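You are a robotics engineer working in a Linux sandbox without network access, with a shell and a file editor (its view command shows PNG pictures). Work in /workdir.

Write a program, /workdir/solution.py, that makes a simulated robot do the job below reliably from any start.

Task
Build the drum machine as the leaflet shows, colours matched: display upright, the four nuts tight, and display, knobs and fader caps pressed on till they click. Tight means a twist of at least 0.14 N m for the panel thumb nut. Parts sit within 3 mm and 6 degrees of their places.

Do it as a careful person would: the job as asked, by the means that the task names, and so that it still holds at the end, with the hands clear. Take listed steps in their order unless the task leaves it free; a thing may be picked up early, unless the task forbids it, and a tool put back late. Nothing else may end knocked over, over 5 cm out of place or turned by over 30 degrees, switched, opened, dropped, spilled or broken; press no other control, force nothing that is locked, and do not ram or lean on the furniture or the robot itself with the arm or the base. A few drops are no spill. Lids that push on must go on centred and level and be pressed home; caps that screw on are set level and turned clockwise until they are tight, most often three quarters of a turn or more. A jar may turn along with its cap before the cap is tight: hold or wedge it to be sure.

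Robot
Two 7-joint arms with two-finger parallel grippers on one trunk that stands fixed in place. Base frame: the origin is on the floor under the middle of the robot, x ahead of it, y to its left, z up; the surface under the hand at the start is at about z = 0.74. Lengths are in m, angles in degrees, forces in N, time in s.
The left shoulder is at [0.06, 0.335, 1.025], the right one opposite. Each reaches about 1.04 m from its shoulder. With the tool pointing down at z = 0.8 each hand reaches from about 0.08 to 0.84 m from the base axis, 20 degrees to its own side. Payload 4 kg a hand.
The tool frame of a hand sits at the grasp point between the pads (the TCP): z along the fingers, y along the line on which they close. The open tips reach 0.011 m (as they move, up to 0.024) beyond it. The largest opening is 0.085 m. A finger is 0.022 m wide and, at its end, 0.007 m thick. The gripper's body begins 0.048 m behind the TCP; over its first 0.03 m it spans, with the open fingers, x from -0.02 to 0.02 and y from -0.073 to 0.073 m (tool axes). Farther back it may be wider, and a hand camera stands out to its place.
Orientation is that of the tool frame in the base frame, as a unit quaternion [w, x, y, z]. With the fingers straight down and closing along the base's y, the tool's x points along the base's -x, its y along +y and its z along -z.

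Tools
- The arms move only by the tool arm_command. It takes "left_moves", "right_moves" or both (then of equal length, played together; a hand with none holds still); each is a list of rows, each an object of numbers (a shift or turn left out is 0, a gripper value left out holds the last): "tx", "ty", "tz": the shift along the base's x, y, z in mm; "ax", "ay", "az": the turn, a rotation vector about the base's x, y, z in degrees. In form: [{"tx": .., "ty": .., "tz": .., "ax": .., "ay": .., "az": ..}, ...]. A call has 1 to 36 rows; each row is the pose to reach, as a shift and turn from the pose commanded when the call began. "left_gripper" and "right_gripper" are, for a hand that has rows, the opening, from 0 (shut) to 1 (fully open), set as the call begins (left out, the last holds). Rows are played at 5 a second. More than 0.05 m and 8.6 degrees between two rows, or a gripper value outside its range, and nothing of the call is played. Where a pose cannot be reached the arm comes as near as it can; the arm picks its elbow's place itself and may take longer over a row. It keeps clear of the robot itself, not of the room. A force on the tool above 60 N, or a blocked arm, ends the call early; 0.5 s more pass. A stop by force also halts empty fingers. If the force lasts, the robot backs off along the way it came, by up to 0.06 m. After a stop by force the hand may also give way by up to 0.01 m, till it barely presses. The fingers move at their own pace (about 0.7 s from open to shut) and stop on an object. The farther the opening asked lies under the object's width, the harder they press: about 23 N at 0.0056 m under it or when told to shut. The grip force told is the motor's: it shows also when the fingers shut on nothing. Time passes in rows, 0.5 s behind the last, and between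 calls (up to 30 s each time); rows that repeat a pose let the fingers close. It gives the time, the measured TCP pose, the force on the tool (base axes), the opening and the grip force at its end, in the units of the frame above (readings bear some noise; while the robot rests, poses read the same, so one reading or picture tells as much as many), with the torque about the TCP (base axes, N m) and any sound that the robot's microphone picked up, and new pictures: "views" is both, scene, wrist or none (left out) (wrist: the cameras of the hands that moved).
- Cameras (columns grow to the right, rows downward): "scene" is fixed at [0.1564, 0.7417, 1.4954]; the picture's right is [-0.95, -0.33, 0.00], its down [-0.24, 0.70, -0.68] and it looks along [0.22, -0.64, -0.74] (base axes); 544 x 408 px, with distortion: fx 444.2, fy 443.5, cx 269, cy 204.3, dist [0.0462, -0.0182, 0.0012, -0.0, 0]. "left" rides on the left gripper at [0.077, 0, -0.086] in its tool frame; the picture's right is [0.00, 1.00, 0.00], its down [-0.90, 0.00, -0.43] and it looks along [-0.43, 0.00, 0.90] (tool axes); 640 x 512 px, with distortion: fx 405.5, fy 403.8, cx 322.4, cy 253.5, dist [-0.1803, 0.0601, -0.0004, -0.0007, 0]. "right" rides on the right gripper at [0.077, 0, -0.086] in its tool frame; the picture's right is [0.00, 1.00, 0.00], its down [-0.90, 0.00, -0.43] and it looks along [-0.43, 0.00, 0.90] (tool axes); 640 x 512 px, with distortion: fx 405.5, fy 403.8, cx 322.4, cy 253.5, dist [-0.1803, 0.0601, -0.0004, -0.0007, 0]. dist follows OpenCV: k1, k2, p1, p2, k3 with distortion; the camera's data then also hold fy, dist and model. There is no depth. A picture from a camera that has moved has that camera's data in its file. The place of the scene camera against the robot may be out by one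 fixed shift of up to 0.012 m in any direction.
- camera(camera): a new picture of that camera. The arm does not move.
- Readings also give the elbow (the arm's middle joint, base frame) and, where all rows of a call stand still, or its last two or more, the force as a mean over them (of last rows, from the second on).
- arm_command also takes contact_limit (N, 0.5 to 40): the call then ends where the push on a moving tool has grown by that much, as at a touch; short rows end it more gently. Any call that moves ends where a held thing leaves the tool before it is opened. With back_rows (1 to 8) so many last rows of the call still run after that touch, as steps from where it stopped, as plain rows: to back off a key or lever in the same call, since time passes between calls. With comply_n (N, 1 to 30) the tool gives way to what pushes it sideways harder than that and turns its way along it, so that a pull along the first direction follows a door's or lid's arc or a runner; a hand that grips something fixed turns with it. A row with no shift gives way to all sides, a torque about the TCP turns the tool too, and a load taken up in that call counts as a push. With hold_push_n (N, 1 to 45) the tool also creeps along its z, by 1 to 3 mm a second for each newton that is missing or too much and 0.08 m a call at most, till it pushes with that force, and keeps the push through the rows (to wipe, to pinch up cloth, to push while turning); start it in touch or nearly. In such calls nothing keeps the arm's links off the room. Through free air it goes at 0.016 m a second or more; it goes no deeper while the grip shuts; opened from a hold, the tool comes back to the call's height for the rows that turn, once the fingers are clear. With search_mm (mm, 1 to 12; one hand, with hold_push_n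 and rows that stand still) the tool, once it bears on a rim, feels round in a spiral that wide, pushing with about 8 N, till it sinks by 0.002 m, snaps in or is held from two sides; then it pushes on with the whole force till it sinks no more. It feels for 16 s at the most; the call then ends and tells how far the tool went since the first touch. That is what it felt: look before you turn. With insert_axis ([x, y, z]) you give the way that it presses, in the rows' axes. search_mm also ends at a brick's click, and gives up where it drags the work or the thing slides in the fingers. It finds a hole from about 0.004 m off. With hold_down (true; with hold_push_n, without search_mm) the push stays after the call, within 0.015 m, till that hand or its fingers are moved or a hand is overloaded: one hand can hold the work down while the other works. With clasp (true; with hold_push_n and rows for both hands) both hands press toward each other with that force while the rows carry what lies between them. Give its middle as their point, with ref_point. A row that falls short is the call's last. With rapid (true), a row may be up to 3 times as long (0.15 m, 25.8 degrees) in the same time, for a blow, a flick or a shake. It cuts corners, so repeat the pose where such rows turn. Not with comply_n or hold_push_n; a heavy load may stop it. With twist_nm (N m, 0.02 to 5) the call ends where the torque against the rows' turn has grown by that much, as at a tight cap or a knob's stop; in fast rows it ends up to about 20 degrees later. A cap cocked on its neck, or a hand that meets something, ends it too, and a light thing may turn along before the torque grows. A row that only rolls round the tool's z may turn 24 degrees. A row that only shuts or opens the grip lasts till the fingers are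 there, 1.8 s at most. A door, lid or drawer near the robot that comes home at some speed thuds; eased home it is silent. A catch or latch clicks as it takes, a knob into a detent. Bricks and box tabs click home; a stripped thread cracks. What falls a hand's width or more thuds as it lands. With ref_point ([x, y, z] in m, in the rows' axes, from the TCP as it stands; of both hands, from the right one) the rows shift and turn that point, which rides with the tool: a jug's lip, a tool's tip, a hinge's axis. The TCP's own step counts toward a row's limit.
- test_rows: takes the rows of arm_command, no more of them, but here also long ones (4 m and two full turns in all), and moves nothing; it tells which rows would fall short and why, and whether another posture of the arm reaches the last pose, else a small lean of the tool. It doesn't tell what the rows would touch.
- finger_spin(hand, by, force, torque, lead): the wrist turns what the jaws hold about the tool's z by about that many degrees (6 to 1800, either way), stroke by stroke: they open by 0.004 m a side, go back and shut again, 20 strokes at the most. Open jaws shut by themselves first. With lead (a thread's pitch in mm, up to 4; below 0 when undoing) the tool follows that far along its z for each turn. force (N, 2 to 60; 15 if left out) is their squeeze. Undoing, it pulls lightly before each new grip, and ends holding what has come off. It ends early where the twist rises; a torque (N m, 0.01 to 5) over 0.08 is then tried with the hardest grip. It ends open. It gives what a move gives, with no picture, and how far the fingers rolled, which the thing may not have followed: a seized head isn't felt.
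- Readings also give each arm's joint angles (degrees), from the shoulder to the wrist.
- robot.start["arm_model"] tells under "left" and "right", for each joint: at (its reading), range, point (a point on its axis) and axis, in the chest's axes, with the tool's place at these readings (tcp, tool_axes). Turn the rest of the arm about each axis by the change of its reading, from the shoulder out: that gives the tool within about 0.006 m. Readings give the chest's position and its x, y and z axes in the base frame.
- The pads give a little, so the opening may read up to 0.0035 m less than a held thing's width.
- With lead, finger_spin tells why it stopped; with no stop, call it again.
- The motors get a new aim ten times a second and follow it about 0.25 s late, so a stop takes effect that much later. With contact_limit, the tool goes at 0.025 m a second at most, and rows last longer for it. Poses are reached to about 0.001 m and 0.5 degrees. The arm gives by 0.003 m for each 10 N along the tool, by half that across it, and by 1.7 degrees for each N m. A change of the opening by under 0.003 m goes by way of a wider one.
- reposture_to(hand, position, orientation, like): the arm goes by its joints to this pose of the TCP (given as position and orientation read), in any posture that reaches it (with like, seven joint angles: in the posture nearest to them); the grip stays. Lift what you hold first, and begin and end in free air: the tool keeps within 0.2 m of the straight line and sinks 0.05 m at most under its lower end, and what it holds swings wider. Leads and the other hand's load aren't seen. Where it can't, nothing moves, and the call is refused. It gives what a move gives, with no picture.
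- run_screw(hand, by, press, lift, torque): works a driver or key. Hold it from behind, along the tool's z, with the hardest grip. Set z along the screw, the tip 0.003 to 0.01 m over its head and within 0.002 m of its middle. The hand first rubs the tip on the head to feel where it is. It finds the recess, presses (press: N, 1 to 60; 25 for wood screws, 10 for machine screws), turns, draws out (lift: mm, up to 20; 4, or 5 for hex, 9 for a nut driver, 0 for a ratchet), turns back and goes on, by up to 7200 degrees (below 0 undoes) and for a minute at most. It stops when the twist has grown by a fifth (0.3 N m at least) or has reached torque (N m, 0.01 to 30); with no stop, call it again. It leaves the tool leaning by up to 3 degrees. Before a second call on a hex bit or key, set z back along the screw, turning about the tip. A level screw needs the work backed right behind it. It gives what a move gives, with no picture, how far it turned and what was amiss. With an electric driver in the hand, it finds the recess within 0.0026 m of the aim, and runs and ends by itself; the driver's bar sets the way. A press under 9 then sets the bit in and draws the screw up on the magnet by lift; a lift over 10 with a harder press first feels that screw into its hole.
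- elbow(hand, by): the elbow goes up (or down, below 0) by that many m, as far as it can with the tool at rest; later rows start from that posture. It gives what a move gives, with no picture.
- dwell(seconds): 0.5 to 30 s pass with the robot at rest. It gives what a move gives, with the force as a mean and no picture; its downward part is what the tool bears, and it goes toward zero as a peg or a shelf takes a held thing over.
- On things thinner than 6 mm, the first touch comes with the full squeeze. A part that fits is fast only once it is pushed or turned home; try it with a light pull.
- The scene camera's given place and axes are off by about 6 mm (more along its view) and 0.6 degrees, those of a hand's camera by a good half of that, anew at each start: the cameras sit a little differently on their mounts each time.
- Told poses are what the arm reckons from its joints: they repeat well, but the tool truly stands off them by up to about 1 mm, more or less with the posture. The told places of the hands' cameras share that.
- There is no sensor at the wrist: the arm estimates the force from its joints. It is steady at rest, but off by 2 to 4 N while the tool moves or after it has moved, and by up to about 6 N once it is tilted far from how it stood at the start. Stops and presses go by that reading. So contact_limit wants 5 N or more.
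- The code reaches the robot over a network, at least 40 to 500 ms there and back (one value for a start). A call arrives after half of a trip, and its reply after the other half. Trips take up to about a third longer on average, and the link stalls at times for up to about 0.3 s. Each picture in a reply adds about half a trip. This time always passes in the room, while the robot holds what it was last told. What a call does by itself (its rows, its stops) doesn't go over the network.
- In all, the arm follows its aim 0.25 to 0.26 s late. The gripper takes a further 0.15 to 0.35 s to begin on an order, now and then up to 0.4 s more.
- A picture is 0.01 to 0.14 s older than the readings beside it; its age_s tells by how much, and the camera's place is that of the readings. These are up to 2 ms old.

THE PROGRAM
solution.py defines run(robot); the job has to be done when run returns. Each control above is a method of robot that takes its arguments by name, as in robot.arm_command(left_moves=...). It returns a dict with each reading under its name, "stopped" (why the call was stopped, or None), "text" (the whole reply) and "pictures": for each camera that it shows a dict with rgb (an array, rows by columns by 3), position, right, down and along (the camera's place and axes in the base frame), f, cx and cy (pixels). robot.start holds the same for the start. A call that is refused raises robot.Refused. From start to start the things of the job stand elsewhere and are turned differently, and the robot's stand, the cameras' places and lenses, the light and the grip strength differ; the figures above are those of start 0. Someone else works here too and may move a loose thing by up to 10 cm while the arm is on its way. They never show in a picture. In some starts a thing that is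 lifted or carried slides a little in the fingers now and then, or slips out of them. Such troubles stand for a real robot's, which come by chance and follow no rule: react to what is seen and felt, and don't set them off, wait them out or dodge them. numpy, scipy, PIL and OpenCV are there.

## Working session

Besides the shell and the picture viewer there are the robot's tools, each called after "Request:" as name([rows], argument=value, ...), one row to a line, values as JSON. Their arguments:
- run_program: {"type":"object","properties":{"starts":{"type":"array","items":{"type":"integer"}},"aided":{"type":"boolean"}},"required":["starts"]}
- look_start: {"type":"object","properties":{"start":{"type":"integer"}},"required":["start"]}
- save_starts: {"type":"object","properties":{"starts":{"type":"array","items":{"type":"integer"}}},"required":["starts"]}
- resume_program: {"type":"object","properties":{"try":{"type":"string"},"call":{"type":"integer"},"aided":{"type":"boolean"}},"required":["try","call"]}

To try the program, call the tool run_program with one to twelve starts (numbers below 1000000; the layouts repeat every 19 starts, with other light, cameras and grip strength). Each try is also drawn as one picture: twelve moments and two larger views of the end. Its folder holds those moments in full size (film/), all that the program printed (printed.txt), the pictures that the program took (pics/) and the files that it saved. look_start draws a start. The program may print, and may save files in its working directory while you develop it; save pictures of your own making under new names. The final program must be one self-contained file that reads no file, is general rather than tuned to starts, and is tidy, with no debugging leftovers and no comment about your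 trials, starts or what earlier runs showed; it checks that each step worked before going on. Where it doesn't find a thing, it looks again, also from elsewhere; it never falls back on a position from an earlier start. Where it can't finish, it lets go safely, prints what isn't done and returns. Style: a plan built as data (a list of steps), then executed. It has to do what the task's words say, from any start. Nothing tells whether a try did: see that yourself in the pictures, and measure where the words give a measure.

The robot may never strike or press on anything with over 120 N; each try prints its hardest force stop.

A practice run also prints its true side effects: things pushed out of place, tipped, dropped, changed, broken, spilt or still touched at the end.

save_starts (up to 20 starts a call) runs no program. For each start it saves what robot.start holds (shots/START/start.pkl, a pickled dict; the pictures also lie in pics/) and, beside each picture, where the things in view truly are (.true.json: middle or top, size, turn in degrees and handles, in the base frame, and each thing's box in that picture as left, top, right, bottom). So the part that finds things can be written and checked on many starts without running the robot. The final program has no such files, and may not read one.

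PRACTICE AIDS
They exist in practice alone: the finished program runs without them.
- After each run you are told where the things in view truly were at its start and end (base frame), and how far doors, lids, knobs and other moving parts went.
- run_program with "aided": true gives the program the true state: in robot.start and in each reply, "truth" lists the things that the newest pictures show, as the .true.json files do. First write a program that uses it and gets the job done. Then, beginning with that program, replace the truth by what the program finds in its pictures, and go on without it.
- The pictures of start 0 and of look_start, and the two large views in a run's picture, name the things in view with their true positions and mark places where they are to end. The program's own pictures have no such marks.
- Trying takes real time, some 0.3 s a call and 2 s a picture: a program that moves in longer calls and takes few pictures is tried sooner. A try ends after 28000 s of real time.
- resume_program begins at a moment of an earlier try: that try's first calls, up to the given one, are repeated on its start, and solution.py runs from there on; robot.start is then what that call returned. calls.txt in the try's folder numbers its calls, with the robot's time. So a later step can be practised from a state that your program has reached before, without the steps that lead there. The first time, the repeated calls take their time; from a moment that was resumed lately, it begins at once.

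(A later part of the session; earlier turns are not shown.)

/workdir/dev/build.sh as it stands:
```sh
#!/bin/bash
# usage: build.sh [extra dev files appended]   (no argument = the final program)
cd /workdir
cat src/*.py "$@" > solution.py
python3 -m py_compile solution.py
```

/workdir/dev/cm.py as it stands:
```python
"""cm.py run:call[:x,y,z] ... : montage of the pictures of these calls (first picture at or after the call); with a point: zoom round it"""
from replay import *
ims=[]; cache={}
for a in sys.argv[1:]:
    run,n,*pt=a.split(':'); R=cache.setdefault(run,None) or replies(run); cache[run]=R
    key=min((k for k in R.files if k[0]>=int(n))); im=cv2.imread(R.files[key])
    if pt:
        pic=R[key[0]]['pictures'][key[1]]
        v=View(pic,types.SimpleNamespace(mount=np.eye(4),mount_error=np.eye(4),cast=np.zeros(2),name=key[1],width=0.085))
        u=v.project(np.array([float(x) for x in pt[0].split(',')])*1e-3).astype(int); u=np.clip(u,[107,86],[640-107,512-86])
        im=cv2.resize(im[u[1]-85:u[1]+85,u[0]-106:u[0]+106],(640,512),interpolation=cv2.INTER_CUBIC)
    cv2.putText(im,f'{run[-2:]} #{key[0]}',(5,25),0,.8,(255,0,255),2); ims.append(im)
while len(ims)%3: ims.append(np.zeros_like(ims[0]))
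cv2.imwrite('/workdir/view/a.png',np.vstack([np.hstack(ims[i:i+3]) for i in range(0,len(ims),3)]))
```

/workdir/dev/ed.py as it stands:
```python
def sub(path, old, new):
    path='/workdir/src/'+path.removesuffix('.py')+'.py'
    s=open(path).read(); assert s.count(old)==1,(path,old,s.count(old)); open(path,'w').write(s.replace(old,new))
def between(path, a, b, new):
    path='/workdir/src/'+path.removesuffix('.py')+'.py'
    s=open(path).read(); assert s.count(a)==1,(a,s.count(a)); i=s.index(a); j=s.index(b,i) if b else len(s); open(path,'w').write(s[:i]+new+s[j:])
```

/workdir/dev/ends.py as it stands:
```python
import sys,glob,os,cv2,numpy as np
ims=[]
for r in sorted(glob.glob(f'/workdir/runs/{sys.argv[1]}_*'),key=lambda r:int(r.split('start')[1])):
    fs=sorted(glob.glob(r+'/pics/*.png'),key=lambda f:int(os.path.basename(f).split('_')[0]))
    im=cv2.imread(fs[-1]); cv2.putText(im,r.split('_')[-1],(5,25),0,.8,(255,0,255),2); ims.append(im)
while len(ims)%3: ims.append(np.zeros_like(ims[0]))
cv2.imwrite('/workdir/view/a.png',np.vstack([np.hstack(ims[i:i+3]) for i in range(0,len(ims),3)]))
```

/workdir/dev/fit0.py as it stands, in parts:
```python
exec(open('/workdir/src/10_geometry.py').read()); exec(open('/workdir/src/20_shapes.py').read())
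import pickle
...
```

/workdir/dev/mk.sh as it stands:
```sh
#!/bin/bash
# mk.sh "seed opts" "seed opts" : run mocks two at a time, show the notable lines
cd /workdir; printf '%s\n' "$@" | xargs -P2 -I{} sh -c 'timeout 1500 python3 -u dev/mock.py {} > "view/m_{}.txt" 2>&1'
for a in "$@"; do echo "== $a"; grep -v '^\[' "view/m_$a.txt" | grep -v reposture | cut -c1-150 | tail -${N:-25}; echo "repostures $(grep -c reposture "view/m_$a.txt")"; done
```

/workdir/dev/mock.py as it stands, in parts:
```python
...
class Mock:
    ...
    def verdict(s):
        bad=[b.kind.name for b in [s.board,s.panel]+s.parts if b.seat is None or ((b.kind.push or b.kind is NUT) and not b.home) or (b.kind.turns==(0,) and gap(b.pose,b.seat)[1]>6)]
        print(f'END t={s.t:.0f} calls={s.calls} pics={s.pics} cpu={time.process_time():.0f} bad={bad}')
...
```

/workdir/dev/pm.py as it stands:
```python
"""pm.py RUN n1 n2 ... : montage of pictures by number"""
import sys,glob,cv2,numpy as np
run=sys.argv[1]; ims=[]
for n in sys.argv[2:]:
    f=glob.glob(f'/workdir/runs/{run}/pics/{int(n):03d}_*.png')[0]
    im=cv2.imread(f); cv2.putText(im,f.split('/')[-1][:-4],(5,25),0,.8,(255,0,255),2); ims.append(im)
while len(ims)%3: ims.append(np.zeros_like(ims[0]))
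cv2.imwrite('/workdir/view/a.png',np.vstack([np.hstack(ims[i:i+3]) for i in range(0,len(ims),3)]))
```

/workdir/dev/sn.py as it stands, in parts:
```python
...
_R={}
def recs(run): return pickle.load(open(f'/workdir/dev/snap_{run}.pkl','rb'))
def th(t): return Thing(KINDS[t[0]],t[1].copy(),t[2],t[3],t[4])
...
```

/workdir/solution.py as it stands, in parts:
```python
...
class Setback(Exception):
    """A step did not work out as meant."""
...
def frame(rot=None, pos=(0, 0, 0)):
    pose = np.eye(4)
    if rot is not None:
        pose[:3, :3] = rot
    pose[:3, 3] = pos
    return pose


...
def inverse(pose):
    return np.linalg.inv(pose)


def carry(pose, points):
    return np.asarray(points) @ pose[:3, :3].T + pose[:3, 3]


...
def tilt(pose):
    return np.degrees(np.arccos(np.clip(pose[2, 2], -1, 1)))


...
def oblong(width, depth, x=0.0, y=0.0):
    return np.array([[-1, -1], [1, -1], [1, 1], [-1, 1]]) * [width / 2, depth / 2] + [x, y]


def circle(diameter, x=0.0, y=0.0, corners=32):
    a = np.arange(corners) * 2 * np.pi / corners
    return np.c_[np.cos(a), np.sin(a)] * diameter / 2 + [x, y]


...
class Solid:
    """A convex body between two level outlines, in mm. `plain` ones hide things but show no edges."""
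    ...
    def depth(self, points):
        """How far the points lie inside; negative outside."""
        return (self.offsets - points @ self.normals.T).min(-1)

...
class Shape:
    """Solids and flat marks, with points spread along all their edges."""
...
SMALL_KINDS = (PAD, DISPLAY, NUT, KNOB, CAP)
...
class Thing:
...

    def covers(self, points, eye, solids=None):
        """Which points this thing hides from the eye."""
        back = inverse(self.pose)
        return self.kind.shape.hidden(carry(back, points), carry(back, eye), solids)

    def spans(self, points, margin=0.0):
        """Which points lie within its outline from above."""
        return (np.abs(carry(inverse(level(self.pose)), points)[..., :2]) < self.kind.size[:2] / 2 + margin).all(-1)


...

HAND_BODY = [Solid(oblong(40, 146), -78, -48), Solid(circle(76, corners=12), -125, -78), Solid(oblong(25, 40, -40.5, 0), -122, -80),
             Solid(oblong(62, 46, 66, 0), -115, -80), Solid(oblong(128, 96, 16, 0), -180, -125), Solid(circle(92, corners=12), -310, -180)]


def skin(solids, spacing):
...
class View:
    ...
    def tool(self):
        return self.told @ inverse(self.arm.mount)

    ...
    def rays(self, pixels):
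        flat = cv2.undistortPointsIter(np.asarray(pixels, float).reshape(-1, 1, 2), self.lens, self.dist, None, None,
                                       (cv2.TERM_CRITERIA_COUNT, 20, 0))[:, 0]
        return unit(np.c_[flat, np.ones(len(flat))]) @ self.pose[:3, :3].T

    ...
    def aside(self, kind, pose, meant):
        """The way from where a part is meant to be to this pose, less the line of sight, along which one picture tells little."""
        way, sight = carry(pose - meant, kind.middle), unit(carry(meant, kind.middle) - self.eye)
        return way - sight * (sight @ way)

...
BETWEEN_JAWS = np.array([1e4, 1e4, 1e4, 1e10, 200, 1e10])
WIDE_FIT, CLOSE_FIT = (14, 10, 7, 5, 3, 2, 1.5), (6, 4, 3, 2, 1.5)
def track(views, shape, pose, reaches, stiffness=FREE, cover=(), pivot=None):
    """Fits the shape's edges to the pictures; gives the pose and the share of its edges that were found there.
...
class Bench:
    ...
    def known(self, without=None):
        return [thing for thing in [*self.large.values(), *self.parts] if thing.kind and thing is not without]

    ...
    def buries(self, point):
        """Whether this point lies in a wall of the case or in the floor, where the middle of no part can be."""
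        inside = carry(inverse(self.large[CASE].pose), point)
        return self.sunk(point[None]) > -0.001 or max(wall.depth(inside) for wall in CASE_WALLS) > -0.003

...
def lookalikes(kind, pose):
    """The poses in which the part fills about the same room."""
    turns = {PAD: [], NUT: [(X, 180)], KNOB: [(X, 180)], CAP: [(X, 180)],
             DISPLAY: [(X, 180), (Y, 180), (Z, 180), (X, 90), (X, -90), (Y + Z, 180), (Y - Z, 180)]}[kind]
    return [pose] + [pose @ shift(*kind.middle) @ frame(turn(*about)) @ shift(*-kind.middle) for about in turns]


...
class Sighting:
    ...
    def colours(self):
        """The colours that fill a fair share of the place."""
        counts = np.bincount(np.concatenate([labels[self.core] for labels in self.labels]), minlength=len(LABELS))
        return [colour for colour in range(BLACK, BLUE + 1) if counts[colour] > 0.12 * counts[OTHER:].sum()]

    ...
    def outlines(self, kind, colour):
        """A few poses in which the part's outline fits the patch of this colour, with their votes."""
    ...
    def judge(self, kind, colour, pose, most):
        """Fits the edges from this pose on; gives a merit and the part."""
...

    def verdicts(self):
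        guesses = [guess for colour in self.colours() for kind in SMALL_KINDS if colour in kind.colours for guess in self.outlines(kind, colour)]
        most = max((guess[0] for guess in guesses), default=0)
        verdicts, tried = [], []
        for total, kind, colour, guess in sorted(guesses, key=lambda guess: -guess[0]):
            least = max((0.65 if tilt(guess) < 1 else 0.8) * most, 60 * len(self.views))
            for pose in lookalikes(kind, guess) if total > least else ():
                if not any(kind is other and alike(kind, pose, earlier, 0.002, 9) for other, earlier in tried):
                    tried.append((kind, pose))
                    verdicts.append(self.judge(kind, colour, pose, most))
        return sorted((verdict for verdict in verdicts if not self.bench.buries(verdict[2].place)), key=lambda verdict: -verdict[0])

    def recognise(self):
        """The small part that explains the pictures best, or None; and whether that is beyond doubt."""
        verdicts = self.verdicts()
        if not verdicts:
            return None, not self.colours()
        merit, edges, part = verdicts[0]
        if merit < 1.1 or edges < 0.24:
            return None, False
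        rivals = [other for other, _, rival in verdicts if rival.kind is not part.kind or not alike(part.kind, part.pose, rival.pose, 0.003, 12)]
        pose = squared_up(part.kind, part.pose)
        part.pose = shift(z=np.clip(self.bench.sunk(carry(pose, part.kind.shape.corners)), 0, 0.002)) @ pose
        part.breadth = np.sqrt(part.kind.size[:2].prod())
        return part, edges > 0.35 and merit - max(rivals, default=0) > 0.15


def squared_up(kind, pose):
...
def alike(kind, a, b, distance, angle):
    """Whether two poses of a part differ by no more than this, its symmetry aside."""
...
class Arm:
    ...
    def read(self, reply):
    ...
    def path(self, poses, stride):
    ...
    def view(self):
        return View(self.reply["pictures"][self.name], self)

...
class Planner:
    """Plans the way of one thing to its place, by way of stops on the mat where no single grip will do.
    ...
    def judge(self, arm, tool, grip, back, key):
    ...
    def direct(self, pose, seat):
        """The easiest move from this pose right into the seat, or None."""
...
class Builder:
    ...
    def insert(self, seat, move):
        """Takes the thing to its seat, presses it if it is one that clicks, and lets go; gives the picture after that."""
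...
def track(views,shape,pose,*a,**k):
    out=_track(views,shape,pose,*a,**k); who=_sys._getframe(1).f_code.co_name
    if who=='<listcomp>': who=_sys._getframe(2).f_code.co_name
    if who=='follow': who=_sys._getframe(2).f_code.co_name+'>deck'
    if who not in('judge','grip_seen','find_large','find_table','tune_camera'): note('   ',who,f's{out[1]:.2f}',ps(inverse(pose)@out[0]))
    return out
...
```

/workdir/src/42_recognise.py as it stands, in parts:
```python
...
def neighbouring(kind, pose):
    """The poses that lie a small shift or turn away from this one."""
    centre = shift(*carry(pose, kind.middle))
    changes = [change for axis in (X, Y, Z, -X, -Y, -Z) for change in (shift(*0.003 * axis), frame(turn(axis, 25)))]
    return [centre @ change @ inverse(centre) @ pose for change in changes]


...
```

```bash
cd /workdir; cat src/80_builder.py
```

```text
# ---------------------------------------------------------------- handling one thing

JAMMED = 0.0017     # a hand that stops this far from where it was sent has met something


class Hands:
    """Takes things up and lays them down, and knows what is in the jaws."""

    def __init__(self, rig):
        self.rig, self.bench = rig, rig.bench
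        self.held = None

    def doubt(self, thing):
        """Gives up what is known of how this thing lies, so that it is looked at again."""
        if thing.kind not in SMALL_KINDS:
            self.rig.measure(thing, self.rig.arms_for(thing.place))
        elif not thing.fitted:
            thing.blur()

    def confirm(self, thing, view, held=()):
        """Brings a thing's pose up to date with a close picture; it is a setback if that shows it elsewhere."""
        if thing in self.bench.assembly:
            thing = self.bench.deck
        kind = thing.kind
        if kind in SMALL_KINDS:
            pose, score = track([view], kind.shape, thing.pose, CLOSE_FIT, FLAT, self.bench.near(thing), shift(*thing.place))
            if kind.turns is None and tilt(pose) < 7:
                pose = frame(thing.pose[:3, :3], pose[:3, 3])
            found = score > 0.3 and alike(kind, pose, thing.pose, 0.004, 12)
            thing.pose = pose if found else thing.pose
        else:
            found = self.bench.follow(thing, [view], 0.005 if thing is self.bench.deck else 0.012, held)
        if not found:
            self.empty()
            self.doubt(thing)
            raise Setback(f"the {kind.name} is not where it was")

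    def sight(self, move):
        """Takes the open hand before the thing and looks just where it is; gives the tool's pose for the grip."""
        thing = move.thing
        self.confirm(thing, self.rig.look_from(move.arm, thing.pose @ move.grip.pose @ shift(z=-STANDOFF), move.take.opening))
        return thing.pose @ move.grip.pose

    def grasp(self, move):
        """Shuts the jaws on the thing; gives the tool's pose."""
        arm, tool = move.arm, self.sight(move)
        arm.feel(tool @ shift(z=0.005 - STANDOFF), tool)
        self.held = move
        if gap(arm.pose, tool)[0] < JAMMED * (1 if move.seating else 2.2) and not arm.go(width=0) and move.holds_at(arm.width):
            return tool
        self.rig.shunned.append(tool)
        self.empty()
        raise Setback("the grip did not take")

    def pick_up(self, move):
        """Grips the thing and lifts it a little; lets it down again if it holds fast."""
        self.grasp(move)
        arm, start, move.lifted = move.arm, move.arm.aim, True
        stop = arm.go(shift(z=0.015) @ start, stride=0.008)
        if stop or (arm.force[2] < -6 and arm.pose[2, 3] - start[2, 3] < 0.0125):
            arm.feel(start)
            move.lifted = False
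            self.empty()
            raise Setback("what the hand took holds fast")

    def let_go(self, opening):
        """Opens the jaws, draws the hand back, and gives its picture."""
        arm, self.held = self.held.arm, None
        arm.go(width=opening)
        away = arm.aim @ shift(z=-STANDOFF)
        arm.go(blend(arm.aim, away, 0.15), blend(arm.aim, away, 0.4), away, away, away, look=True)
        return arm.view()

    def lay_down(self, pose, opening):
        move = self.held
        tool = pose @ move.grip.pose
        self.rig.travel(move.arm, shift(z=HOVER) @ tool)
        move.arm.feel(tool, stride=0.004)
        move.thing.pose = pose
        self.let_go(opening)
        self.doubt(move.thing)

    def shift_aside(self, move):
        self.pick_up(move)
        self.lay_down(move.goal, move.give.opening)

    def empty(self):
        """Lets go of what is held, or sets it down; looks for it if it has slipped out."""
        move = self.held
        if move is None:
            return
        arm, thing = move.arm, move.thing
        if not move.lifted:
            self.let_go(move.take.opening)
            return self.doubt(thing)
        arm.go(width=0)
        if arm.width > 0.004:
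            return self.lay_down(Planner(self.rig, thing).refuge(move), move.take.opening)
        self.held, fallen = None, arm.pose @ inverse(move.grip.pose)
        arm.go(shift(z=0.06) @ arm.aim)
        if thing.kind in SMALL_KINDS:
            self.bench.parts.remove(thing)
            self.rig.search_near(fallen[:3, 3])
            if move.seating and np.linalg.norm((fallen - move.goal)[:2, 3]) < 0.03:
                self.rig.suspect(carry(move.goal, thing.kind.middle), thing)
        else:
            self.rig.survey()
            self.doubt(thing)

    def clear(self, zone, near, but=None):
        """Looks closely at one patch for which `zone` is true, or else takes one loose part out of it; tells whether it did."""
        parts = [part for part in self.bench.parts if not (part.fitted or part is but or self.rig.is_decoy(part)) and zone(part.place)]
        for part in sorted(parts, key=lambda part: (part.kind is not None, np.linalg.norm(part.place - near))):
            if part.kind is None:
                self.rig.study(part, self.rig.arms_for(part.place))
                return True
            move = Planner(self.rig, part, zone).removal()
            if move:
                self.shift_aside(move)
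                return True
        return False

    def grip_seen(self, view):
        """The tool's pose in the frame of what it holds, as the picture shows it."""
        kind, meant = self.held.thing.kind, view.tool @ inverse(self.held.grip.pose)
        if kind in SMALL_KINDS:
            starts = [shift(z=-slide) @ meant for slide in (0, 0.003, 0.006)]
            fits = [track([view], kind.shape, start, CLOSE_FIT, BETWEEN_JAWS, pivot=frame(view.tool[:3, :3], start[:3, 3])) for start in starts]
            seen, score = max(fits, key=lambda fit: fit[1])
            way, down, across = view.aside(kind, seen, meant), view.aside(kind, shift(z=-MM) @ meant, meant), view.tool[:3, 1]
            slide = MM * (way @ down) / (down @ down)
            pose = shift(*(across * (way @ across) - Z * slide if slide > 0.002 else way)) @ meant
        else:
            pose, score = track([view], kind.shape, meant, WIDE_FIT)
            seen = pose
        if score < 0.3 or gap(pose, meant)[0] > (0.006 if kind in SMALL_KINDS else 0.012) or gap(seen, meant)[1] > 7:
            raise Setback(f"the {kind.name} has slid in the fingers")
        return inverse(pose) @ view.tool

    def move_at(self, thing):
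        """A hand and a grip for working on a thing that is in its place."""
        move = Planner(self.rig, thing).direct(thing.pose, thing.pose) or Planner(self.rig, thing, bold=True).direct(thing.pose, thing.pose)
        if move is None:
            raise Setback(f"the {thing.kind.name} is out of reach")
        return move

    def press(self, thing, arm, force):
        """Presses on the thing from above with the shut fingers; gives how far over its known top they stay."""
        tips = level(thing.pose) @ shift(*np.array(thing.kind.thumb) * MM + Z * tip_reach(0))
        poses = [tips @ frame(turn(Z, spin) @ DOWN) for spin in (90, 270)]
        tool = max(poses, key=lambda pose: arm.posture(pose) is not None)
        self.rig.look_from(arm, shift(z=0.025) @ tool, 0)
        arm.feel(shift(z=thing.kind.rest * (thing.kind in SMALL_KINDS)) @ tool, stride=0.003)
        arm.push(force)
        height = arm.pose[2, 3] - tool[2, 3]
        arm.move(shift(z=STANDOFF) @ arm.aim)
        return height


# ---------------------------------------------------------------- building

@dataclass(eq=False)
class Seat:
    """Where a part of this kind and colour belongs: at x, y, z (mm) on the case, the board or the panel."""
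    kind: Kind
    colour: int
    base: Kind
    at: tuple
    part: Thing = None
    jammed: bool = False    # what sits there has to come off and go on anew

    def pose(self, bench):
        base = bench.large[self.base].pose
        return (base @ bench.front if self.base is CASE else base) @ shift(*np.array(self.at) * MM)


class Builder:
    """The steps of the job. Each raises a Setback unless it has seen, felt or heard that it worked."""

    def __init__(self, robot):
        self.rig = Rig(robot)
        self.bench, self.hands = self.rig.bench, Hands(self.rig)

    def survey(self):
        self.rig.survey()

    def tune_camera(self, hand):
        self.rig.tune_camera(hand)

    def take_stock(self):
        self.rig.take_stock()

    def draw_case_near(self):
        """Pulls the case towards the robot, if that is needed for the hands to reach all over it."""
        case, arms = self.bench.large[CASE], self.rig.arms
        spots = np.array([*POSTS.values(), *SHAFTS.values(), HEADER])
        spots, middles = (at_height(np.r_[points, -points], PANEL_IN_CASE + 63) for points in (spots, np.array([PANEL.tips[:2]])))
        carriers = [min(arms, key=lambda arm: arm.stretch(downward(self.bench.large[kind].place))) for kind in RAILS]

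        def farthest(pose):
            return max([min(arm.stretch(downward(spot)) for arm in arms) for spot in carry(pose, spots)] +
                       [arm.stretch(downward(spot, 0, MOST_LEAN)) for arm in carriers for spot in carry(pose, middles)])

        if farthest(case.pose) < 0.719 or case.spans(self.bench.large[BOARD].place, 0.1):
            return
        way = next((way for way in np.arange(0.005, 0.12, 0.001) if farthest(case.pose @ shift(y=-way)) < 0.7165), 0.12)
        goal = case.pose @ shift(y=-way)
        lane = partial(Thing(CASE, goal @ shift(y=-0.012)).spans, margin=0.028)
        for _ in range(20):
            if not self.hands.clear(lane, case.place):
                break
        move = Planner(self.rig, case).direct(case.pose, goal)
        if move is None:
            raise Setback("the case cannot be gripped")
        self.hands.grasp(move)
        move.arm.go(goal @ move.grip.pose, stride=0.003)
        case.pose = level(move.arm.pose @ inverse(move.grip.pose))
        self.hands.let_go(0.015)
        self.rig.measure(case, [move.arm])
        if farthest(case.pose) > 0.719:
            raise Setback("the case is still too far away")

    def tell_front(self):
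        """Notes which of the case's long walls is the lettered one."""
        self.bench.front = frame(turn(Z, 0 if self.rig.lettering(self.bench.large[CASE].pose) else 180))

    def aim_at(self, seat, move, spin):
        """Hovers over the seat, and looks at it and at the held thing; gives the tool's pose with the thing seated."""
        view = self.rig.look_from(move.arm, shift(z=HOVER) @ seat.pose(self.bench) @ spin @ move.grip.pose)
        grip = self.hands.grip_seen(view)
        if seat.kind in SMALL_KINDS:
            self.hands.confirm(self.bench.deck, view, [Thing(seat.kind, view.tool @ inverse(grip))])
        else:
            grip = self.hands.grip_seen(move.arm.look(shift(z=HOVER - 0.002) @ seat.pose(self.bench) @ grip, stride=0.005))
        return seat.pose(self.bench) @ spin @ grip

    def lower(self, seat, move, spin):
        """Lowers the held thing onto its seat, pushing and feeling round if need be; tells whether it went down."""
        arm, rest, snaps = move.arm, seat.kind.rest, move.arm.snaps
        resting = shift(z=rest) @ self.aim_at(seat, move, spin)
        arm.feel(shift(z=HOVER - rest - 0.003) @ resting, shift(z=-0.001) @ resting, stride=0.0035)
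        for options in ({}, {"search_mm": 3}):
            if arm.pose[2, 3] - resting[2, 3] > JAMMED and arm.snaps == snaps:
                arm.push(10, **options)
        return arm.pose[2, 3] - resting[2, 3] < 2.5 * JAMMED or arm.snaps > snaps

    def insert(self, seat, move):
        """Takes the thing to its seat, presses it if it is one that clicks, and lets go; gives the picture after that."""
        arm, thing, kind = move.arm, move.thing, seat.kind
        spin = inverse(seat.pose(self.bench)) @ move.goal
        if kind not in SMALL_KINDS:
            self.rig.measure(self.bench.large[CASE], [arm])
        self.hands.pick_up(move)
        snaps = arm.snaps
        if not any(self.lower(seat, move, spin) for _ in range(2)):
            if kind in SMALL_KINDS:
                self.rig.suspect(carry(seat.pose(self.bench), kind.middle), thing)
            raise Setback(f"the {kind.name} does not go into its place")
        for options in ({}, {"search_mm": 2}):
            if kind.push and arm.snaps == snaps:
                arm.push(kind.push, **options)
        thing.pose, thing.home = seat.pose(self.bench) @ spin, kind.push > 0 and arm.snaps > snaps
        return self.hands.let_go(move.grip.width + (TIGHT_SPARE if kind in SMALL_KINDS else SPARE))

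    def is_on(self, seat, pose):
        """Whether a thing in this pose is on its seat, or on the way down to it."""
        half = seat.kind.rest / 2
        off = inverse(seat.pose(self.bench)) @ pose
        return alike(seat.kind, off, shift(z=half), 0.0035 + half, 5) and np.linalg.norm(off[:2, 3]) < 0.0022

    def looks_seated(self, seat, thing, view):
        """Whether this one picture leaves no doubt that the small part is on its seat."""
        if not self.bench.follow(self.bench.deck, [view], 0.005, [thing]):
            return False
        meant = shift(z=seat.kind.rest) @ seat.pose(self.bench)
        pose, score = track([view], seat.kind.shape, meant, CLOSE_FIT, LEVEL, self.bench.near(thing))
        return score > 0.35 and np.linalg.norm(view.aside(seat.kind, pose, meant)) < 0.0015 and alike(seat.kind, pose, meant, 0.008, 5)

    def accept(self, seat, thing):
        thing.fitted, seat.part = True, thing
        if seat.kind in SMALL_KINDS:
            thing.pose = seat.pose(self.bench)

    def reject(self, seat, reason):
        """Marks the part on this seat as one to take off and put on again."""
        thing, seat.part, seat.jammed = seat.part, None, True
        thing.fitted = False
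        self.hands.doubt(thing)
        raise Setback(f"the {seat.kind.name} {reason}")

    def advance(self, seat):
        """Does the next thing that brings a part nearer to this seat."""
        kind, deck = seat.kind, self.bench.deck
        thing = self.rig.find(kind, seat.colour, seat.pose(self.bench)[:3, 3]) if kind in SMALL_KINDS else self.bench.large[kind]
        place, jammed, seat.jammed = Thing(kind, seat.pose(self.bench)), seat.jammed, False
        if self.is_on(seat, thing.pose) and not jammed:
            return self.accept(seat, thing)
        if self.hands.clear(lambda points: deck.spans(points) & place.spans(points, 0.04), place.place, thing):
            return
        move = Planner(self.rig, thing).next_move(place.pose)
        if move is None and self.hands.clear(partial(thing.spans, margin=0.05), thing.place, thing):
            return
        move = move or Planner(self.rig, thing, bold=True).next_move(place.pose)
        if move is None:
            self.hands.doubt(thing)
            raise Setback(f"there is no way to bring the {kind.name} to its place")
        if not move.seating:
            return self.hands.shift_aside(move)
        view = self.insert(seat, move)
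        if kind not in SMALL_KINDS:
            self.rig.measure(thing, [move.arm])
        elif thing.home or self.looks_seated(seat, thing, view):
            self.accept(seat, thing)
        else:
            self.hands.doubt(thing)
            self.rig.study(thing, [move.arm])

    def fit(self, seat):
        """Fetches the part for this seat and puts it there."""
        for _ in range(12):
            if seat.part is None:
                self.advance(seat)
        if seat.part is None:
            raise Setback(f"the {seat.kind.name} is not in its place yet")

    def bed_down(self, seat):
        """Sees to it that board or panel lies all the way down on its posts."""
        thing, arm = seat.part, self.rig.arms_for(seat.part.place)[0]
        for force in (8, 15, 22, None):
            corners = carry(inverse(seat.pose(self.bench)) @ thing.pose, at_height(oblong(*thing.kind.size[:2] / MM), 0))
            if corners[:, 2].max() < 0.002:
                thing.pose = level(thing.pose)
                return
            if force:
                self.hands.press(thing, arm, force)
                thing.fitted, seat.part = False, None
                self.rig.measure(thing, [arm])
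                self.accept(seat, thing)
        self.reject(seat, "does not go down")

    def click_home(self, seat):
        """Presses a part that has not clicked yet till it does, or is felt to be all the way down."""
        thing = seat.part
        for force in (22, 30):
            if not thing.home:
                move = self.hands.move_at(thing)
                self.hands.sight(move)
                snaps = move.arm.snaps
                height = self.hands.press(thing, move.arm, force)
                thing.home = move.arm.snaps > snaps or (force == 30 and height < JAMMED)
        if not thing.home:
            self.reject(seat, "does not click")

    def tighten(self, seat):
        """Runs a nut down in long strokes, and screws it on from there till the twist rises."""
        nut, thread, move = seat.part, 360 * THREAD_TURNS, self.hands.move_at(seat.part)
        arm, tool, stroke = move.arm, self.hands.grasp(move), 360
        while stroke > 180 and nut.turned + 2 * ROLL_END < thread - 90:
            stroke = arm.stroke(move.take.opening)
            nut.turned += stroke
        while not nut.home and nut.turned < 2.2 * thread:
            arm.move(shift(z=tool[2, 3] - arm.aim[2, 3]) @ arm.aim)
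            stroke, resists = arm.spin(450, TIGHT if nut.turned < thread + 450 else BARELY_TIGHT)
            nut.turned += max(stroke, 60)
            nut.home = resists and (nut.turned > thread - 100 or stroke < 60)
        self.hands.let_go(move.take.opening)
        if not nut.home and self.hands.press(nut, arm, 8) > JAMMED:
            self.reject(seat, "does not take the thread")

    def withdraw(self):
        """Sets down what is still held, and takes both hands clear."""
        for action in [self.rig.lift_bars, self.hands.empty, self.hands.empty] + [partial(self.rig.park, arm) for arm in self.rig.arms]:
            try:
                action()
            except Setback as setback:
                print(f"While withdrawing: {setback}")
```

```bash
cd /workdir; dev/build.sh; wc -l solution.py; awk '{ if (length($0) > 140) n++ } END { print n " lines over 140" }' solution.py; python3 -m pyflakes solution.py 2>&1 | head; cd dev; time ./mk.sh "3 v" "5 v many drop move"
```

```text
2321 solution.py
5 lines over 140
python3.13: No module named pyflakes
== 3 v
The drum machine is built.
time 1817.1500000000804
END t=1817 calls=471 pics=189 cpu=206 bad=[]
repostures 0
== 5 v many drop move
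** [236] drop pad at [0.33  0.085 0.749] 0
** [236] moved pad
fit the rear yellow pad: what the hand held has slipped out
** [333] drop pad at [0.268 0.304 0.749] 0
fit the front orange pad: what the hand held has slipped out
** [373] drop pad at [0.328 0.207 0.749] 0
fit the front orange pad: what the hand held has slipped out
** [402] drop pad at [0.401 0.118 0.784] 38
fit the front orange pad: what the hand held has slipped out
** [499] drop pad at [0.327 0.12  0.749] 0
fit the front yellow pad: what the hand held has slipped out
** [1602] moved knob
** [1628] drop knob at [ 0.349 -0.082  0.749] 0
fit the red knob: what the hand held has slipped out
** [1768] moved fader cap
fit the left fader cap: the fader cap is not where it was
** [1866] drop fader cap at [ 0.44  -0.056  0.784] 90
fit the middle fader cap: what the hand held has slipped out
** [1957] drop fader cap at [ 0.34  -0.014  0.755] 90
fit the middle fader cap: what the hand held has slipped out
** [2061] drop fader cap at [ 0.253 -0.33   0.749] 2
fit the right fader cap: what the hand held has slipped out
The drum machine is built.
time 2126.6000000000354
END t=2127 calls=556 pics=261 cpu=274 bad=[]
repostures 0
real	4m37.921s
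user	7m37.822s
sys	0m22.753s
```

```bash
cd /workdir; awk '{ if (length($0) > 136) print FILENAME":"FNR": "length($0)": "$0 }' src/*.py; cat dev/ed.py; head -5 solution.py
```

```text
src/26_kit.py:127: 137:     "nut", Shape([Solid(circle(11.7), 0, 4), Solid(circle(19.5), 4, 12.8)], [(circle(5.4), 12.8, 1), (circle(5.4), 0, -1)], spacing=0.8),
src/26_kit.py:192: 139:              Solid(oblong(62, 46, 66, 0), -115, -80), Solid(oblong(128, 96, 16, 0), -180, -125), Solid(circle(92, corners=12), -310, -180)]
src/40_bench.py:143: 138:         return [other for other in self.known(thing) if other.spans(thing.place, 0.04) or (thing.kind and thing.spans(other.place, 0.04))]
src/42_recognise.py:123: 138:         depths = [solid.depth(carry(inverse(thing.pose), points)).max() for thing in self.neighbours for solid in thing.kind.shape.solids]
src/42_recognise.py:137: 145:         guesses = [guess for colour in self.colours() for kind in SMALL_KINDS if colour in kind.colours for guess in self.outlines(kind, colour)]
src/42_recognise.py:140: 144:                   if total > max((0.65 if tilt(guess) < 1 else 0.8) * most, 60 * len(self.views)) for pose in [guess, *lookalikes(kind, guess)]]
src/42_recognise.py:147: 140:             verdicts = sorted((verdict for verdict in verdicts if not self.bench.buries(verdict[2].place)), key=lambda verdict: -verdict[0])
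src/42_recognise.py:152: 149:                 if len(leaders) < 3 and not any(part.kind is other.kind and alike(part.kind, part.pose, other.pose, 0.004, 25) for other in leaders):
src/42_recognise.py:166: 145:         rivals = [other for other, _, rival in verdicts if rival.kind is not part.kind or not alike(part.kind, part.pose, rival.pose, 0.003, 12)]
src/80_builder.py:130: 144:             fits = [track([view], kind.shape, start, CLOSE_FIT, BETWEEN_JAWS, pivot=frame(view.tool[:3, :3], start[:3, 3])) for start in starts]
src/80_builder.py:144: 140:         move = Planner(self.rig, thing).direct(thing.pose, thing.pose) or Planner(self.rig, thing, bold=True).direct(thing.pose, thing.pose)
def sub(path, old, new):
    path='/workdir/src/'+path.removesuffix('.py')+'.py'
    s=open(path).read(); assert s.count(old)==1,(path,old,s.count(old)); open(path,'w').write(s.replace(old,new))
def between(path, a, b, new):
    path='/workdir/src/'+path.removesuffix('.py')+'.py'
    s=open(path).read(); assert s.count(a)==1,(a,s.count(a)); i=s.index(a); j=s.index(b,i) if b else len(s); open(path,'w').write(s[:i]+new+s[j:])
import itertools
from dataclasses import dataclass, field
from functools import cache, cached_property, partial

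import cv2
```

```bash
cd /workdir/dev; cat > /tmp/e.py <<'EOF'
import sys; sys.path.insert(0,'/workdir/dev')
from ed import *
sub('10_geometry', "import itertools\nfrom dataclasses import dataclass, field\n",
'''"""Builds the drum machine of the leaflet with two arms and their hand cameras.

The plan (make_plan, at the end) is a list of steps. Things are found by colour, and measured by fitting the edges of their
models to close pictures. Each step checks its own result, and is begun anew after a setback.
"""
import itertools
from dataclasses import dataclass
''')
sub('26_kit', '''    "nut", Shape([Solid(circle(11.7), 0, 4), Solid(circle(19.5), 4, 12.8)], [(circle(5.4), 12.8, 1), (circle(5.4), 0, -1)], spacing=0.8),
''', '''    "nut", Shape([Solid(circle(11.7), 0, 4), Solid(circle(19.5), 4, 12.8)],
                 [(circle(5.4), 12.8, 1), (circle(5.4), 0, -1)], spacing=0.8),
''')
sub('26_kit', '''HAND_BODY = [Solid(oblong(40, 146), -78, -48), Solid(circle(76, corners=12), -125, -78), Solid(oblong(25, 40, -40.5, 0), -122, -80),
             Solid(oblong(62, 46, 66, 0), -115, -80), Solid(oblong(128, 96, 16, 0), -180, -125), Solid(circle(92, corners=12), -310, -180)]
''', '''HAND_BODY = [Solid(oblong(40, 146), -78, -48), Solid(circle(76, corners=12), -125, -78),
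             Solid(oblong(25, 40, -40.5, 0), -122, -80), Solid(oblong(62, 46, 66, 0), -115, -80),
             Solid(oblong(128, 96, 16, 0), -180, -125), Solid(circle(92, corners=12), -310, -180)]
''')
sub('40_bench', '''        return [other for other in self.known(thing) if other.spans(thing.place, 0.04) or (thing.kind and thing.spans(other.place, 0.04))]
''', '''        return [other for other in self.known(thing)
                if other.spans(thing.place, 0.04) or (thing.kind and thing.spans(other.place, 0.04))]
''')
sub('42_recognise', '''        depths = [solid.depth(carry(inverse(thing.pose), points)).max() for thing in self.neighbours for solid in thing.kind.shape.solids]
''', '''        depths = [solid.depth(carry(inverse(thing.pose), points)).max()
                  for thing in self.neighbours for solid in thing.kind.shape.solids]
''')
between('42_recognise', '''    def verdicts(self):''', '''    def recognise(self):''', '''    def verdicts(self):
        """Merit, share of edges and part for each explanation that was tried, the best first. Tries more while none is good."""
        guesses = [guess for colour in self.colours() for kind in SMALL_KINDS if colour in kind.colours
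                   for guess in self.outlines(kind, colour)]
        most = max((guess[0] for guess in guesses), default=0)
        starts = [(kind, colour, pose) for total, kind, colour, guess in sorted(guesses, key=lambda guess: -guess[0])
                  if total > max((0.65 if tilt(guess) < 1 else 0.8) * most, 60 * len(self.views))
                  for pose in [guess, *lookalikes(kind, guess)]]
        verdicts, tried = [], []
        for _ in range(4):
            for kind, colour, pose in starts:
                if not any(kind is other and alike(kind, pose, earlier, 0.002, 9) for other, earlier in tried):
                    tried.append((kind, pose))
                    verdicts.append(self.judge(kind, colour, pose, most))
            verdicts = [verdict for verdict in verdicts if not self.bench.buries(verdict[2].place)]
            verdicts.sort(key=lambda verdict: -verdict[0])
            if not verdicts or verdicts[0][0] > 1.65:
                break
            leaders = []
            for _, _, part in verdicts:
                if len(leaders) < 3 and not any(part.resembles(other, 0.004, 25) for other in leaders):
                    leaders.append(part)
            starts = [(part.kind, part.colour, pose) for part in leaders
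                      for pose in lookalikes(part.kind, part.pose) + neighbouring(part.kind, part.pose)]
        return verdicts

''')
sub('42_recognise', '''        rivals = [other for other, _, rival in verdicts if rival.kind is not part.kind or not alike(part.kind, part.pose, rival.pose, 0.003, 12)]
''', '''        rivals = [other for other, _, rival in verdicts if not part.resembles(rival, 0.003, 12)]
''')
sub('26_kit', '''    def covers(self, points, eye, solids=None):
        """Which points this thing hides''', '''    def resembles(self, other, distance, angle):
        """Whether the other is of the same kind and lies the same way, within this distance and angle."""
        return self.kind is other.kind and alike(self.kind, self.pose, other.pose, distance, angle)

    def covers(self, points, eye, solids=None):
        """Which points this thing hides''')
sub('80_builder', '''            fits = [track([view], kind.shape, start, CLOSE_FIT, BETWEEN_JAWS, pivot=frame(view.tool[:3, :3], start[:3, 3])) for start in starts]
''', '''            fits = [track([view], kind.shape, start, CLOSE_FIT, BETWEEN_JAWS, pivot=frame(view.tool[:3, :3], start[:3, 3]))
                    for start in starts]
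''')
sub('80_builder', '''        move = Planner(self.rig, thing).direct(thing.pose, thing.pose) or Planner(self.rig, thing, bold=True).direct(thing.pose, thing.pose)
        if move is None:
            raise Setback(f"the {thing.kind.name} is out of reach")
        return move
''', '''        for bold in (False, True):
            move = Planner(self.rig, thing, bold=bold).direct(thing.pose, thing.pose)
            if move:
                return move
        raise Setback(f"the {thing.kind.name} is out of reach")
''')
EOF
python3 /tmp/e.py; cd /workdir; dev/build.sh; cat > /tmp/unused.py <<'EOF'
import ast,re,collections
src=open('/workdir/solution.py').read()
t=ast.parse(src)
names=collections.Counter(re.findall(r'[A-Za-z_][A-Za-z_0-9]*',src))
defs=set()
for n in ast.walk(t):
    if isinstance(n,(ast.FunctionDef,ast.ClassDef)): defs.add(n.name)
    if isinstance(n,ast.Name) and isinstance(n.ctx,ast.Store): defs.add(n.id)
    if isinstance(n,ast.Attribute) and isinstance(n.ctx,ast.Store): defs.add(n.attr)
    if isinstance(n,ast.alias): defs.add(n.name)
    if isinstance(n,ast.arg): defs.add(n.arg)
print([d for d in defs if names[d]<2])
EOF
python3 /tmp/unused.py; grep -n "field" solution.py; awk '{ if (length($0) > 136) print FNR": "length($0) }' solution.py; grep -n "#" solution.py | grep -v "# -----"
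```

```text
['on_level', 'numpy', 'run']
181:# A tint is (log red/green, log blue/green); light is log green. A colour cast only shifts them.
230:# Axes as in the leaflet's view from above: x to the right, y to the rear, z up.
231:# Board and panel have their origin in the middle of the top face, the rest in the middle of the foot.
238:RING_RADIUS = 0.0118    # of the coloured rings round the shafts, in m
242:NAME_ON_CASE = (-108, -28, -85, 16)     # from x, to x, y and z of the lettering on the front wall
244:STIFF, TIGHT, BARELY_TIGHT = 0.35, 0.2, 0.16    # N m
305:    grips: dict = None      # the tool's turn about the part's z: the width between the jaws there; the best first
306:    tips: tuple = None      # where the finger tips hold it when it is put in place, in mm
307:    turns: tuple = (0,)     # the turns under which it looks and fits the same; None if it is round
308:    rest: float = 0.0       # how far over its seat the hand brings it without force
309:    push: float = 0.0       # the force that makes it click
310:    thumb: tuple = None     # where it may be pressed from above, in mm
312:    accents: tuple = ()     # other colours that parts of it show
371:    kind: Kind              # None for a patch of colour that has not been looked at closely
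375:    fitted: bool = False    # it is in its place
376:    home: bool = False      # and has clicked, or is tight
377:    turned: float = 0.0     # by how many degrees it has been screwed on
731:        self.front = np.eye(4)      # turns the case's axes so that its lettered wall is the front one
899:        aloft = points[..., 2] > self.mat.pose[2, 3] + 0.012      # where slots, stems and the like cut a patch to pieces
1170:        self.barred = []        # places that the wrist has not got to
1405:        self.studied, self.decoys = [], []      # places that were looked at closely, and those where nothing was
1406:        self.shunned = []                       # tool poses at which a grip has failed
1647:STANDOFF, HOVER = 0.05, 0.032       # how far off the hand looks before it takes a thing, and before it seats one
1648:SPARE, TIGHT_SPARE = 0.008, 0.0045  # how much wider than the thing the jaws stand
1650:STEEPEST, MOST_LEAN = 56, 10        # how far the hand may lean with a small part, and with board or panel
1656:    pose: np.ndarray        # of the tool, in the thing's frame
1657:    width: float            # between the jaws when they hold
1658:    span: float             # of all that they have to pass
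1907:JAMMED = 0.0017     # a hand that stops this far from where it was sent has met something
2076:    jammed: bool = False    # what sits there has to come off and go on anew
```

```bash
cd /workdir; grep -l "on_level\|\.rays(" dev/*.py src/*.py; grep -n "\.rays(\|def rays" src/*.py; grep -n "on_level" dev/trace.py dev/dropper*.py dev/mock.py dev/ends.py dev/snap.py dev/cm.py dev/pm.py
```

```text
dev/final_candidate_1.py
src/30_camera.py
src/30_camera.py:64:    def rays(self, pixels):
src/30_camera.py:70:        rays = self.rays(pixels)
```

```bash
cd /workdir/dev; python3 - <<'EOF'
import sys; sys.path.insert(0,'/workdir/dev')
from ed import *
between('30_camera', "    def rays(self, pixels):", "    def aside(self, kind", "")
EOF
cd /workdir; dev/build.sh; python3 /tmp/unused.py; cp -r src dev/src_v032; cp solution.py dev/final_candidate_2.py; wc -l solution.py; cd dev; N=6 ./mk.sh "4 v" "7 v drop move"
```

```text
['numpy', 'run']
2330 solution.py
== 4 v
   [418] fingers on pad at [0.524 0.053 0.807]
The drum machine is built.
time 1478.900000000038
END t=1479 calls=366 pics=149 cpu=157 bad=[]
repostures 0
== 7 v drop move
** [1904] moved knob
** [1995] moved knob
fit the blue knob: the knob is not where it was
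The drum machine is built.
time 2140.77711419362
END t=2141 calls=556 pics=259 cpu=211 bad=[]
repostures 1
```

```bash
cd /workdir; grep -n -B6 -A4 "fingers on pad" "view/m_4 v.txt" | cut -c1-170; grep -n -B12 -A3 "fingers on" dev/mock.py | head -60
```

```text
1:   [418] fingers on pad at [0.524 0.053 0.807]
2-The drum machine is built.
3-time 1478.900000000038
4-END t=1479 calls=366 pics=149 cpu=157 bad=[]
125-        return dict(H.pic,rgb=img,position=told[:3,3],right=told[:3,0],down=told[:3,1],along=told[:3,2])
126-    def reply(s,stop,views):
127-        s.t+=.85; s.calls+=1
128-        r={'stopped':stop,'text':(f'heard: {s.sound}\n' if s.sound else '')+(stop or ''),'time':s.t,'chest position':s.st['chest position'],'chest axes':s.st['chest axes'],'pictures':{h:s.render(s.h[h]) for h in views}}; s.sound=None
129-        for h,H in s.h.items():
130-            x,y,z,w=Rotation.from_matrix(H.pose[:3,:3]).as_quat()
131-            r.update({h+'_position':(H.pose[:3,3]-H.bias).tolist(),h+'_orientation':[w,x,y,z],h+'_joint angles':list(H.joints),h+'_contact_force':[0,0,0],h+'_grip_width':H.width})
132-        return r
133-    def hits(s,H,pose):
134-        pts=carry(pose,np.concatenate(finger_skins(round(H.width/MM)))); b=H.held
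135-        if pts[:,2].min()>.83 and pts[:,0].max()<s.case.pose[0,3]+.19: return None
136-        for o in s.bodies:
137:            if o is not b and not(o is s.panel and abs(H.width-.02)<.008 and np.linalg.norm(carry(inverse(o.pose),pose[:3,3])[:2]+.006)<.003) and o.depth(pts)>.0004: return f'fingers on {o.kind.name if o.kind else "table/leaflet"}'
138-        if b:
139-            b.pose=pose@H.rel; P,z=s.seats(b)
140-            if P is not None: return 'seat' if z<(0 if b.home else b.kind.rest)-(.001 if b.kind is PANEL else 0) else None
```

```bash
cd /workdir; sed -n 140,260p dev/mock.py | cut -c1-260
```

```text
            if P is not None: return 'seat' if z<(0 if b.home else b.kind.rest)-(.001 if b.kind is PANEL else 0) else None
            for o in s.bodies:
                if o is not b and b is not s.case and max(o.depth(carry(b.pose,b.points)),b.depth(carry(o.pose,o.points)) if len(o.points) else -1)>.0004: return f'{b.kind.name} on {o.kind.name if o.kind else "table"}'
    def put(s,H,pose):
        H.pose=pose
        if H.held: H.held.pose=pose@H.rel
    def grip(s,H,w):
        s.t+=.5
        if w>H.width:
            H.width=w
            if H.held: b,H.held=H.held,None; b is s.case or s.settle(b)
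            hit=s.hits(H,H.pose)
            if hit: print(f'!! [{s.t:.0f}] opening: {hit}')
        elif not H.held:
            for b in s.bodies[:4:-1]:
                Q=carry(inverse(H.pose)@b.pose,b.points); Q=Q[(abs(Q[:,0])<.011)&(Q[:,2]<tip_reach(H.width-.008))&(Q[:,2]>-.01)&(abs(Q[:,1])<H.width/2)]
                if b is s.panel: Q=Q[abs(Q[:,1])<.0085]
                if len(Q) and np.ptp(Q[:,1])>w:
                    H.width=.0155 if b is s.panel else np.ptp(Q[:,1]); H.held=b; H.carry=0
                    H.rel=shift(y=0 if b is s.panel else -(Q[:,1].max()+Q[:,1].min())/2)@inverse(H.pose)@b.pose; s.put(H,H.pose); return
            H.width=w
    def arm_command(s,**k):
        h='left' if 'left_moves' in k else 'right'; H=s.h[h]; rows=k[h+'_moves']; assert 1<=len(rows)<=36
        if h+'_gripper' in k and abs(k[h+'_gripper']*STROKE-H.width)>1e-4: s.grip(H,k[h+'_gripper']*STROKE)
        start=last=H.cmd; stop=None
        if 'hold_push_n' in k:
            s.t+=1.6; b=H.held
            if b and 'search_mm' in k:
                s.search=True; P,z=s.seats(b); s.search=False; s.t+=6
                if P is not None: s.put(H,shift(*(P-b.pose)[:2,3])@H.pose)
            for _ in range(160):
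                if s.hits(H,H.pose@shift(z=.0002)): break
                s.put(H,H.pose@shift(z=.0002))
            s.put(H,H.pose)
            b=b or next((o for o in s.parts if o.seat is not None and np.linalg.norm((o.pose-H.pose)[:2,3])<.005),None)
            if b and b.kind.push and not b.home and s.seats(b)[0] is not None and k['hold_push_n']>(18 if 'weak' in s.trouble else 10):
                b.home=True; s.sound='snap'; s.put(H,H.pose@shift(z=b.kind.rest))
                if not H.held: b.pose=shift(z=-b.kind.rest)@b.pose
            H.cmd=H.pose if 'search_mm' in k else H.pose@shift(z=.0005*k['hold_push_n']); H.lag=inverse(H.cmd)@H.pose; return s.reply(None,[])
        if len(rows)==1 and h+'_gripper' in k and not any(abs(v)>1e-6 for v in rows[0].values()): s.t+=.2; return s.reply(None,[h] if k.get('views') else [])
        last=H.pose if gap(H.pose,H.cmd)[0]>.002 else last; lagged=gap(H.pose,H.cmd)[0]>.002
        for n,r in enumerate(rows):
            v=[r['ax'],r['ay'],r['az']]; pose=frame(turn(v,np.linalg.norm(v))@start[:3,:3],start[:3,3]+np.array([r['tx'],r['ty'],r['tz']])*MM); d,a=gap(last,pose)
            assert d<(.07 if lagged else .0501) and a<(24 if last[:3,2]@pose[:3,2]>1-1e-6 else 8.6),(d,a)
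            s.t+=max(.2,d/.025 if 'contact_limit' in k else 0)
            if H.a.stretch(pose)>.734: print(f'!! [{s.t:.0f}] out of reach {H.a.stretch(pose):.3f}')
            m=int(d/(.0005 if 'contact_limit' in k else .012))+1
            for j in range(m):
                p=blend(last,pose,(j+1)/m); hit=s.hits(H,p) if d>1e-6 or a>1e-3 else None
                if hit and p[2,3]<H.pose[2,3]+1e-5:
                    s.put(H,H.pose); stop=None if 'contact_limit' in k and gap(H.pose,pose)[0]<.0025 and n==len(rows)-1 else 'force'
                    if hit!='seat': print(f'{"  " if "contact_limit" in k else "!!"} [{s.t:.0f}] {hit} at',np.round(p[:3,3],3))
                    break
                s.put(H,p)
            else:
                b=H.held
                if b and b.kind is NUT and b.seat is not None and s.seats(b)[0] is not None:
                    b.turns+=heading(inverse(last)@pose)
                    if b.turns>2180: b.home=True; stop='the twist rose'; print('!! own stroke hit the end'); break
                last=pose
                if b and d>.02 and pose[2,3]>.82:
                    if 'slip' in s.trouble and s.rng.random()<.03: H.rel=shift(x=s.rng.normal()*.002,z=s.rng.uniform(0,.004))@H.rel@frame(turn(H.rel[1,:3],s.rng.normal()*(6 if b.kind in SMALL_KINDS else 2))); print(f'** [{s.t:.0f}] slip {b.kind.name}')
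                    if 'big' in s.trouble and b.kind in RAILS and s.rng.random()<.12:
                        H.held=None; H.width=0; b.pose=shift(*s.rng.normal(size=2)*.004,-.03)@b.pose@frame(turn(Z,s.rng.normal()*4)); s.topple(b); print(f'** [{s.t:.0f}] drop {b.kind.name} at',np.round(b.pose[:3,3],3),round(tilt(b.pose))); stop='the held thing
                    if 'drop' in s.trouble and s.rng.random()<(.06 if 'many' in s.trouble else .012) and b.kind in SMALL_KINDS:
                        H.held=None; H.width=0; b.pose=shift(*s.rng.normal(size=2)*.01,-.03)@b.pose@frame(turn(s.rng.normal(size=3),s.rng.uniform(0,70))); s.topple(b); print(f'** [{s.t:.0f}] drop {b.kind.name} at',np.round(b.pose[:3,3],3),round(tilt(b.pose)));
                continue
            break
        H.cmd=H.pose if stop else pose
        q=H.a.solve(H.pose[:3,3],H.pose[:3,2])
        if q: H.joints=np.r_[q[0][:6],H.a.side*heading(inverse(q[1])@H.pose)]
        if 'move' in s.trouble and len(rows)>8 and not H.held and s.rng.random()<.06 and s.t>120:
            b=min((o for o in s.parts if o.seat is None),key=lambda o:np.linalg.norm((o.pose-H.pose)[:2,3]),default=None)
            for _ in range(50 if b else 0):
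                P=shift(*s.rng.uniform(-.07,.07,2))@b.pose
                if .25<P[0,3]<s.case.pose[0,3]-.12 and all(np.linalg.norm((o.pose-P)[:2,3])>.05 for o in s.parts): b.pose=P; s.fall(b); print(f'** [{s.t:.0f}] moved {b.kind.name}'); break
        return s.reply(stop,[h] if k.get('views') else [])
    def reposture_to(s,hand,position,orientation,like):
        H=s.h[hand]; w,x,y,z=orientation; s.put(H,frame(Rotation.from_quat([x,y,z,w]).as_matrix(),position+H.bias)); s.t+=np.abs(like-H.joints).max()/30; H.cmd=H.pose; H.joints=np.array(like); print(f'   [{s.t:.0f}] reposture'); return s.reply(None,[])
    def finger_spin(s,hand,by,force,torque,lead):
        H=s.h[hand]; s.grip(H,0); b=H.held; s.t+=30; stop=None
        if b and s.seats(b)[0] is not None:
            if b.turns+by>2180: b.home=True; stop='the twist at the wrist rose'; by=max(10,2180-b.turns)
            b.turns+=by
        s.grip(H,H.width+.009); H.cmd=H.pose; return dict(s.reply(stop,[]),**{'fingers rolled':by})
    def verdict(s):
        bad=[b.kind.name for b in [s.board,s.panel]+s.parts if b.seat is None or ((b.kind.push or b.kind is NUT) and not b.home) or (b.kind.turns==(0,) and gap(b.pose,b.seat)[1]>6)]
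        print(f'END t={s.t:.0f} calls={s.calls} pics={s.pics} cpu={time.process_time():.0f} bad={bad}')
if __name__=='__main__':
    m=Mock(int(sys.argv[1]),' '.join(sys.argv[2:]))
    if 'v' in sys.argv:
        exec(open('/workdir/dev/trace.py').read())
    try: run(m,None,f'/workdir/view/log_{" ".join(sys.argv[1:])}.txt') if 'v' in sys.argv else run(m)
    finally: m.verdict(); cv2.imwrite(f'/workdir/view/m{sys.argv[1]}.png',m.last[:,:,::-1])
```

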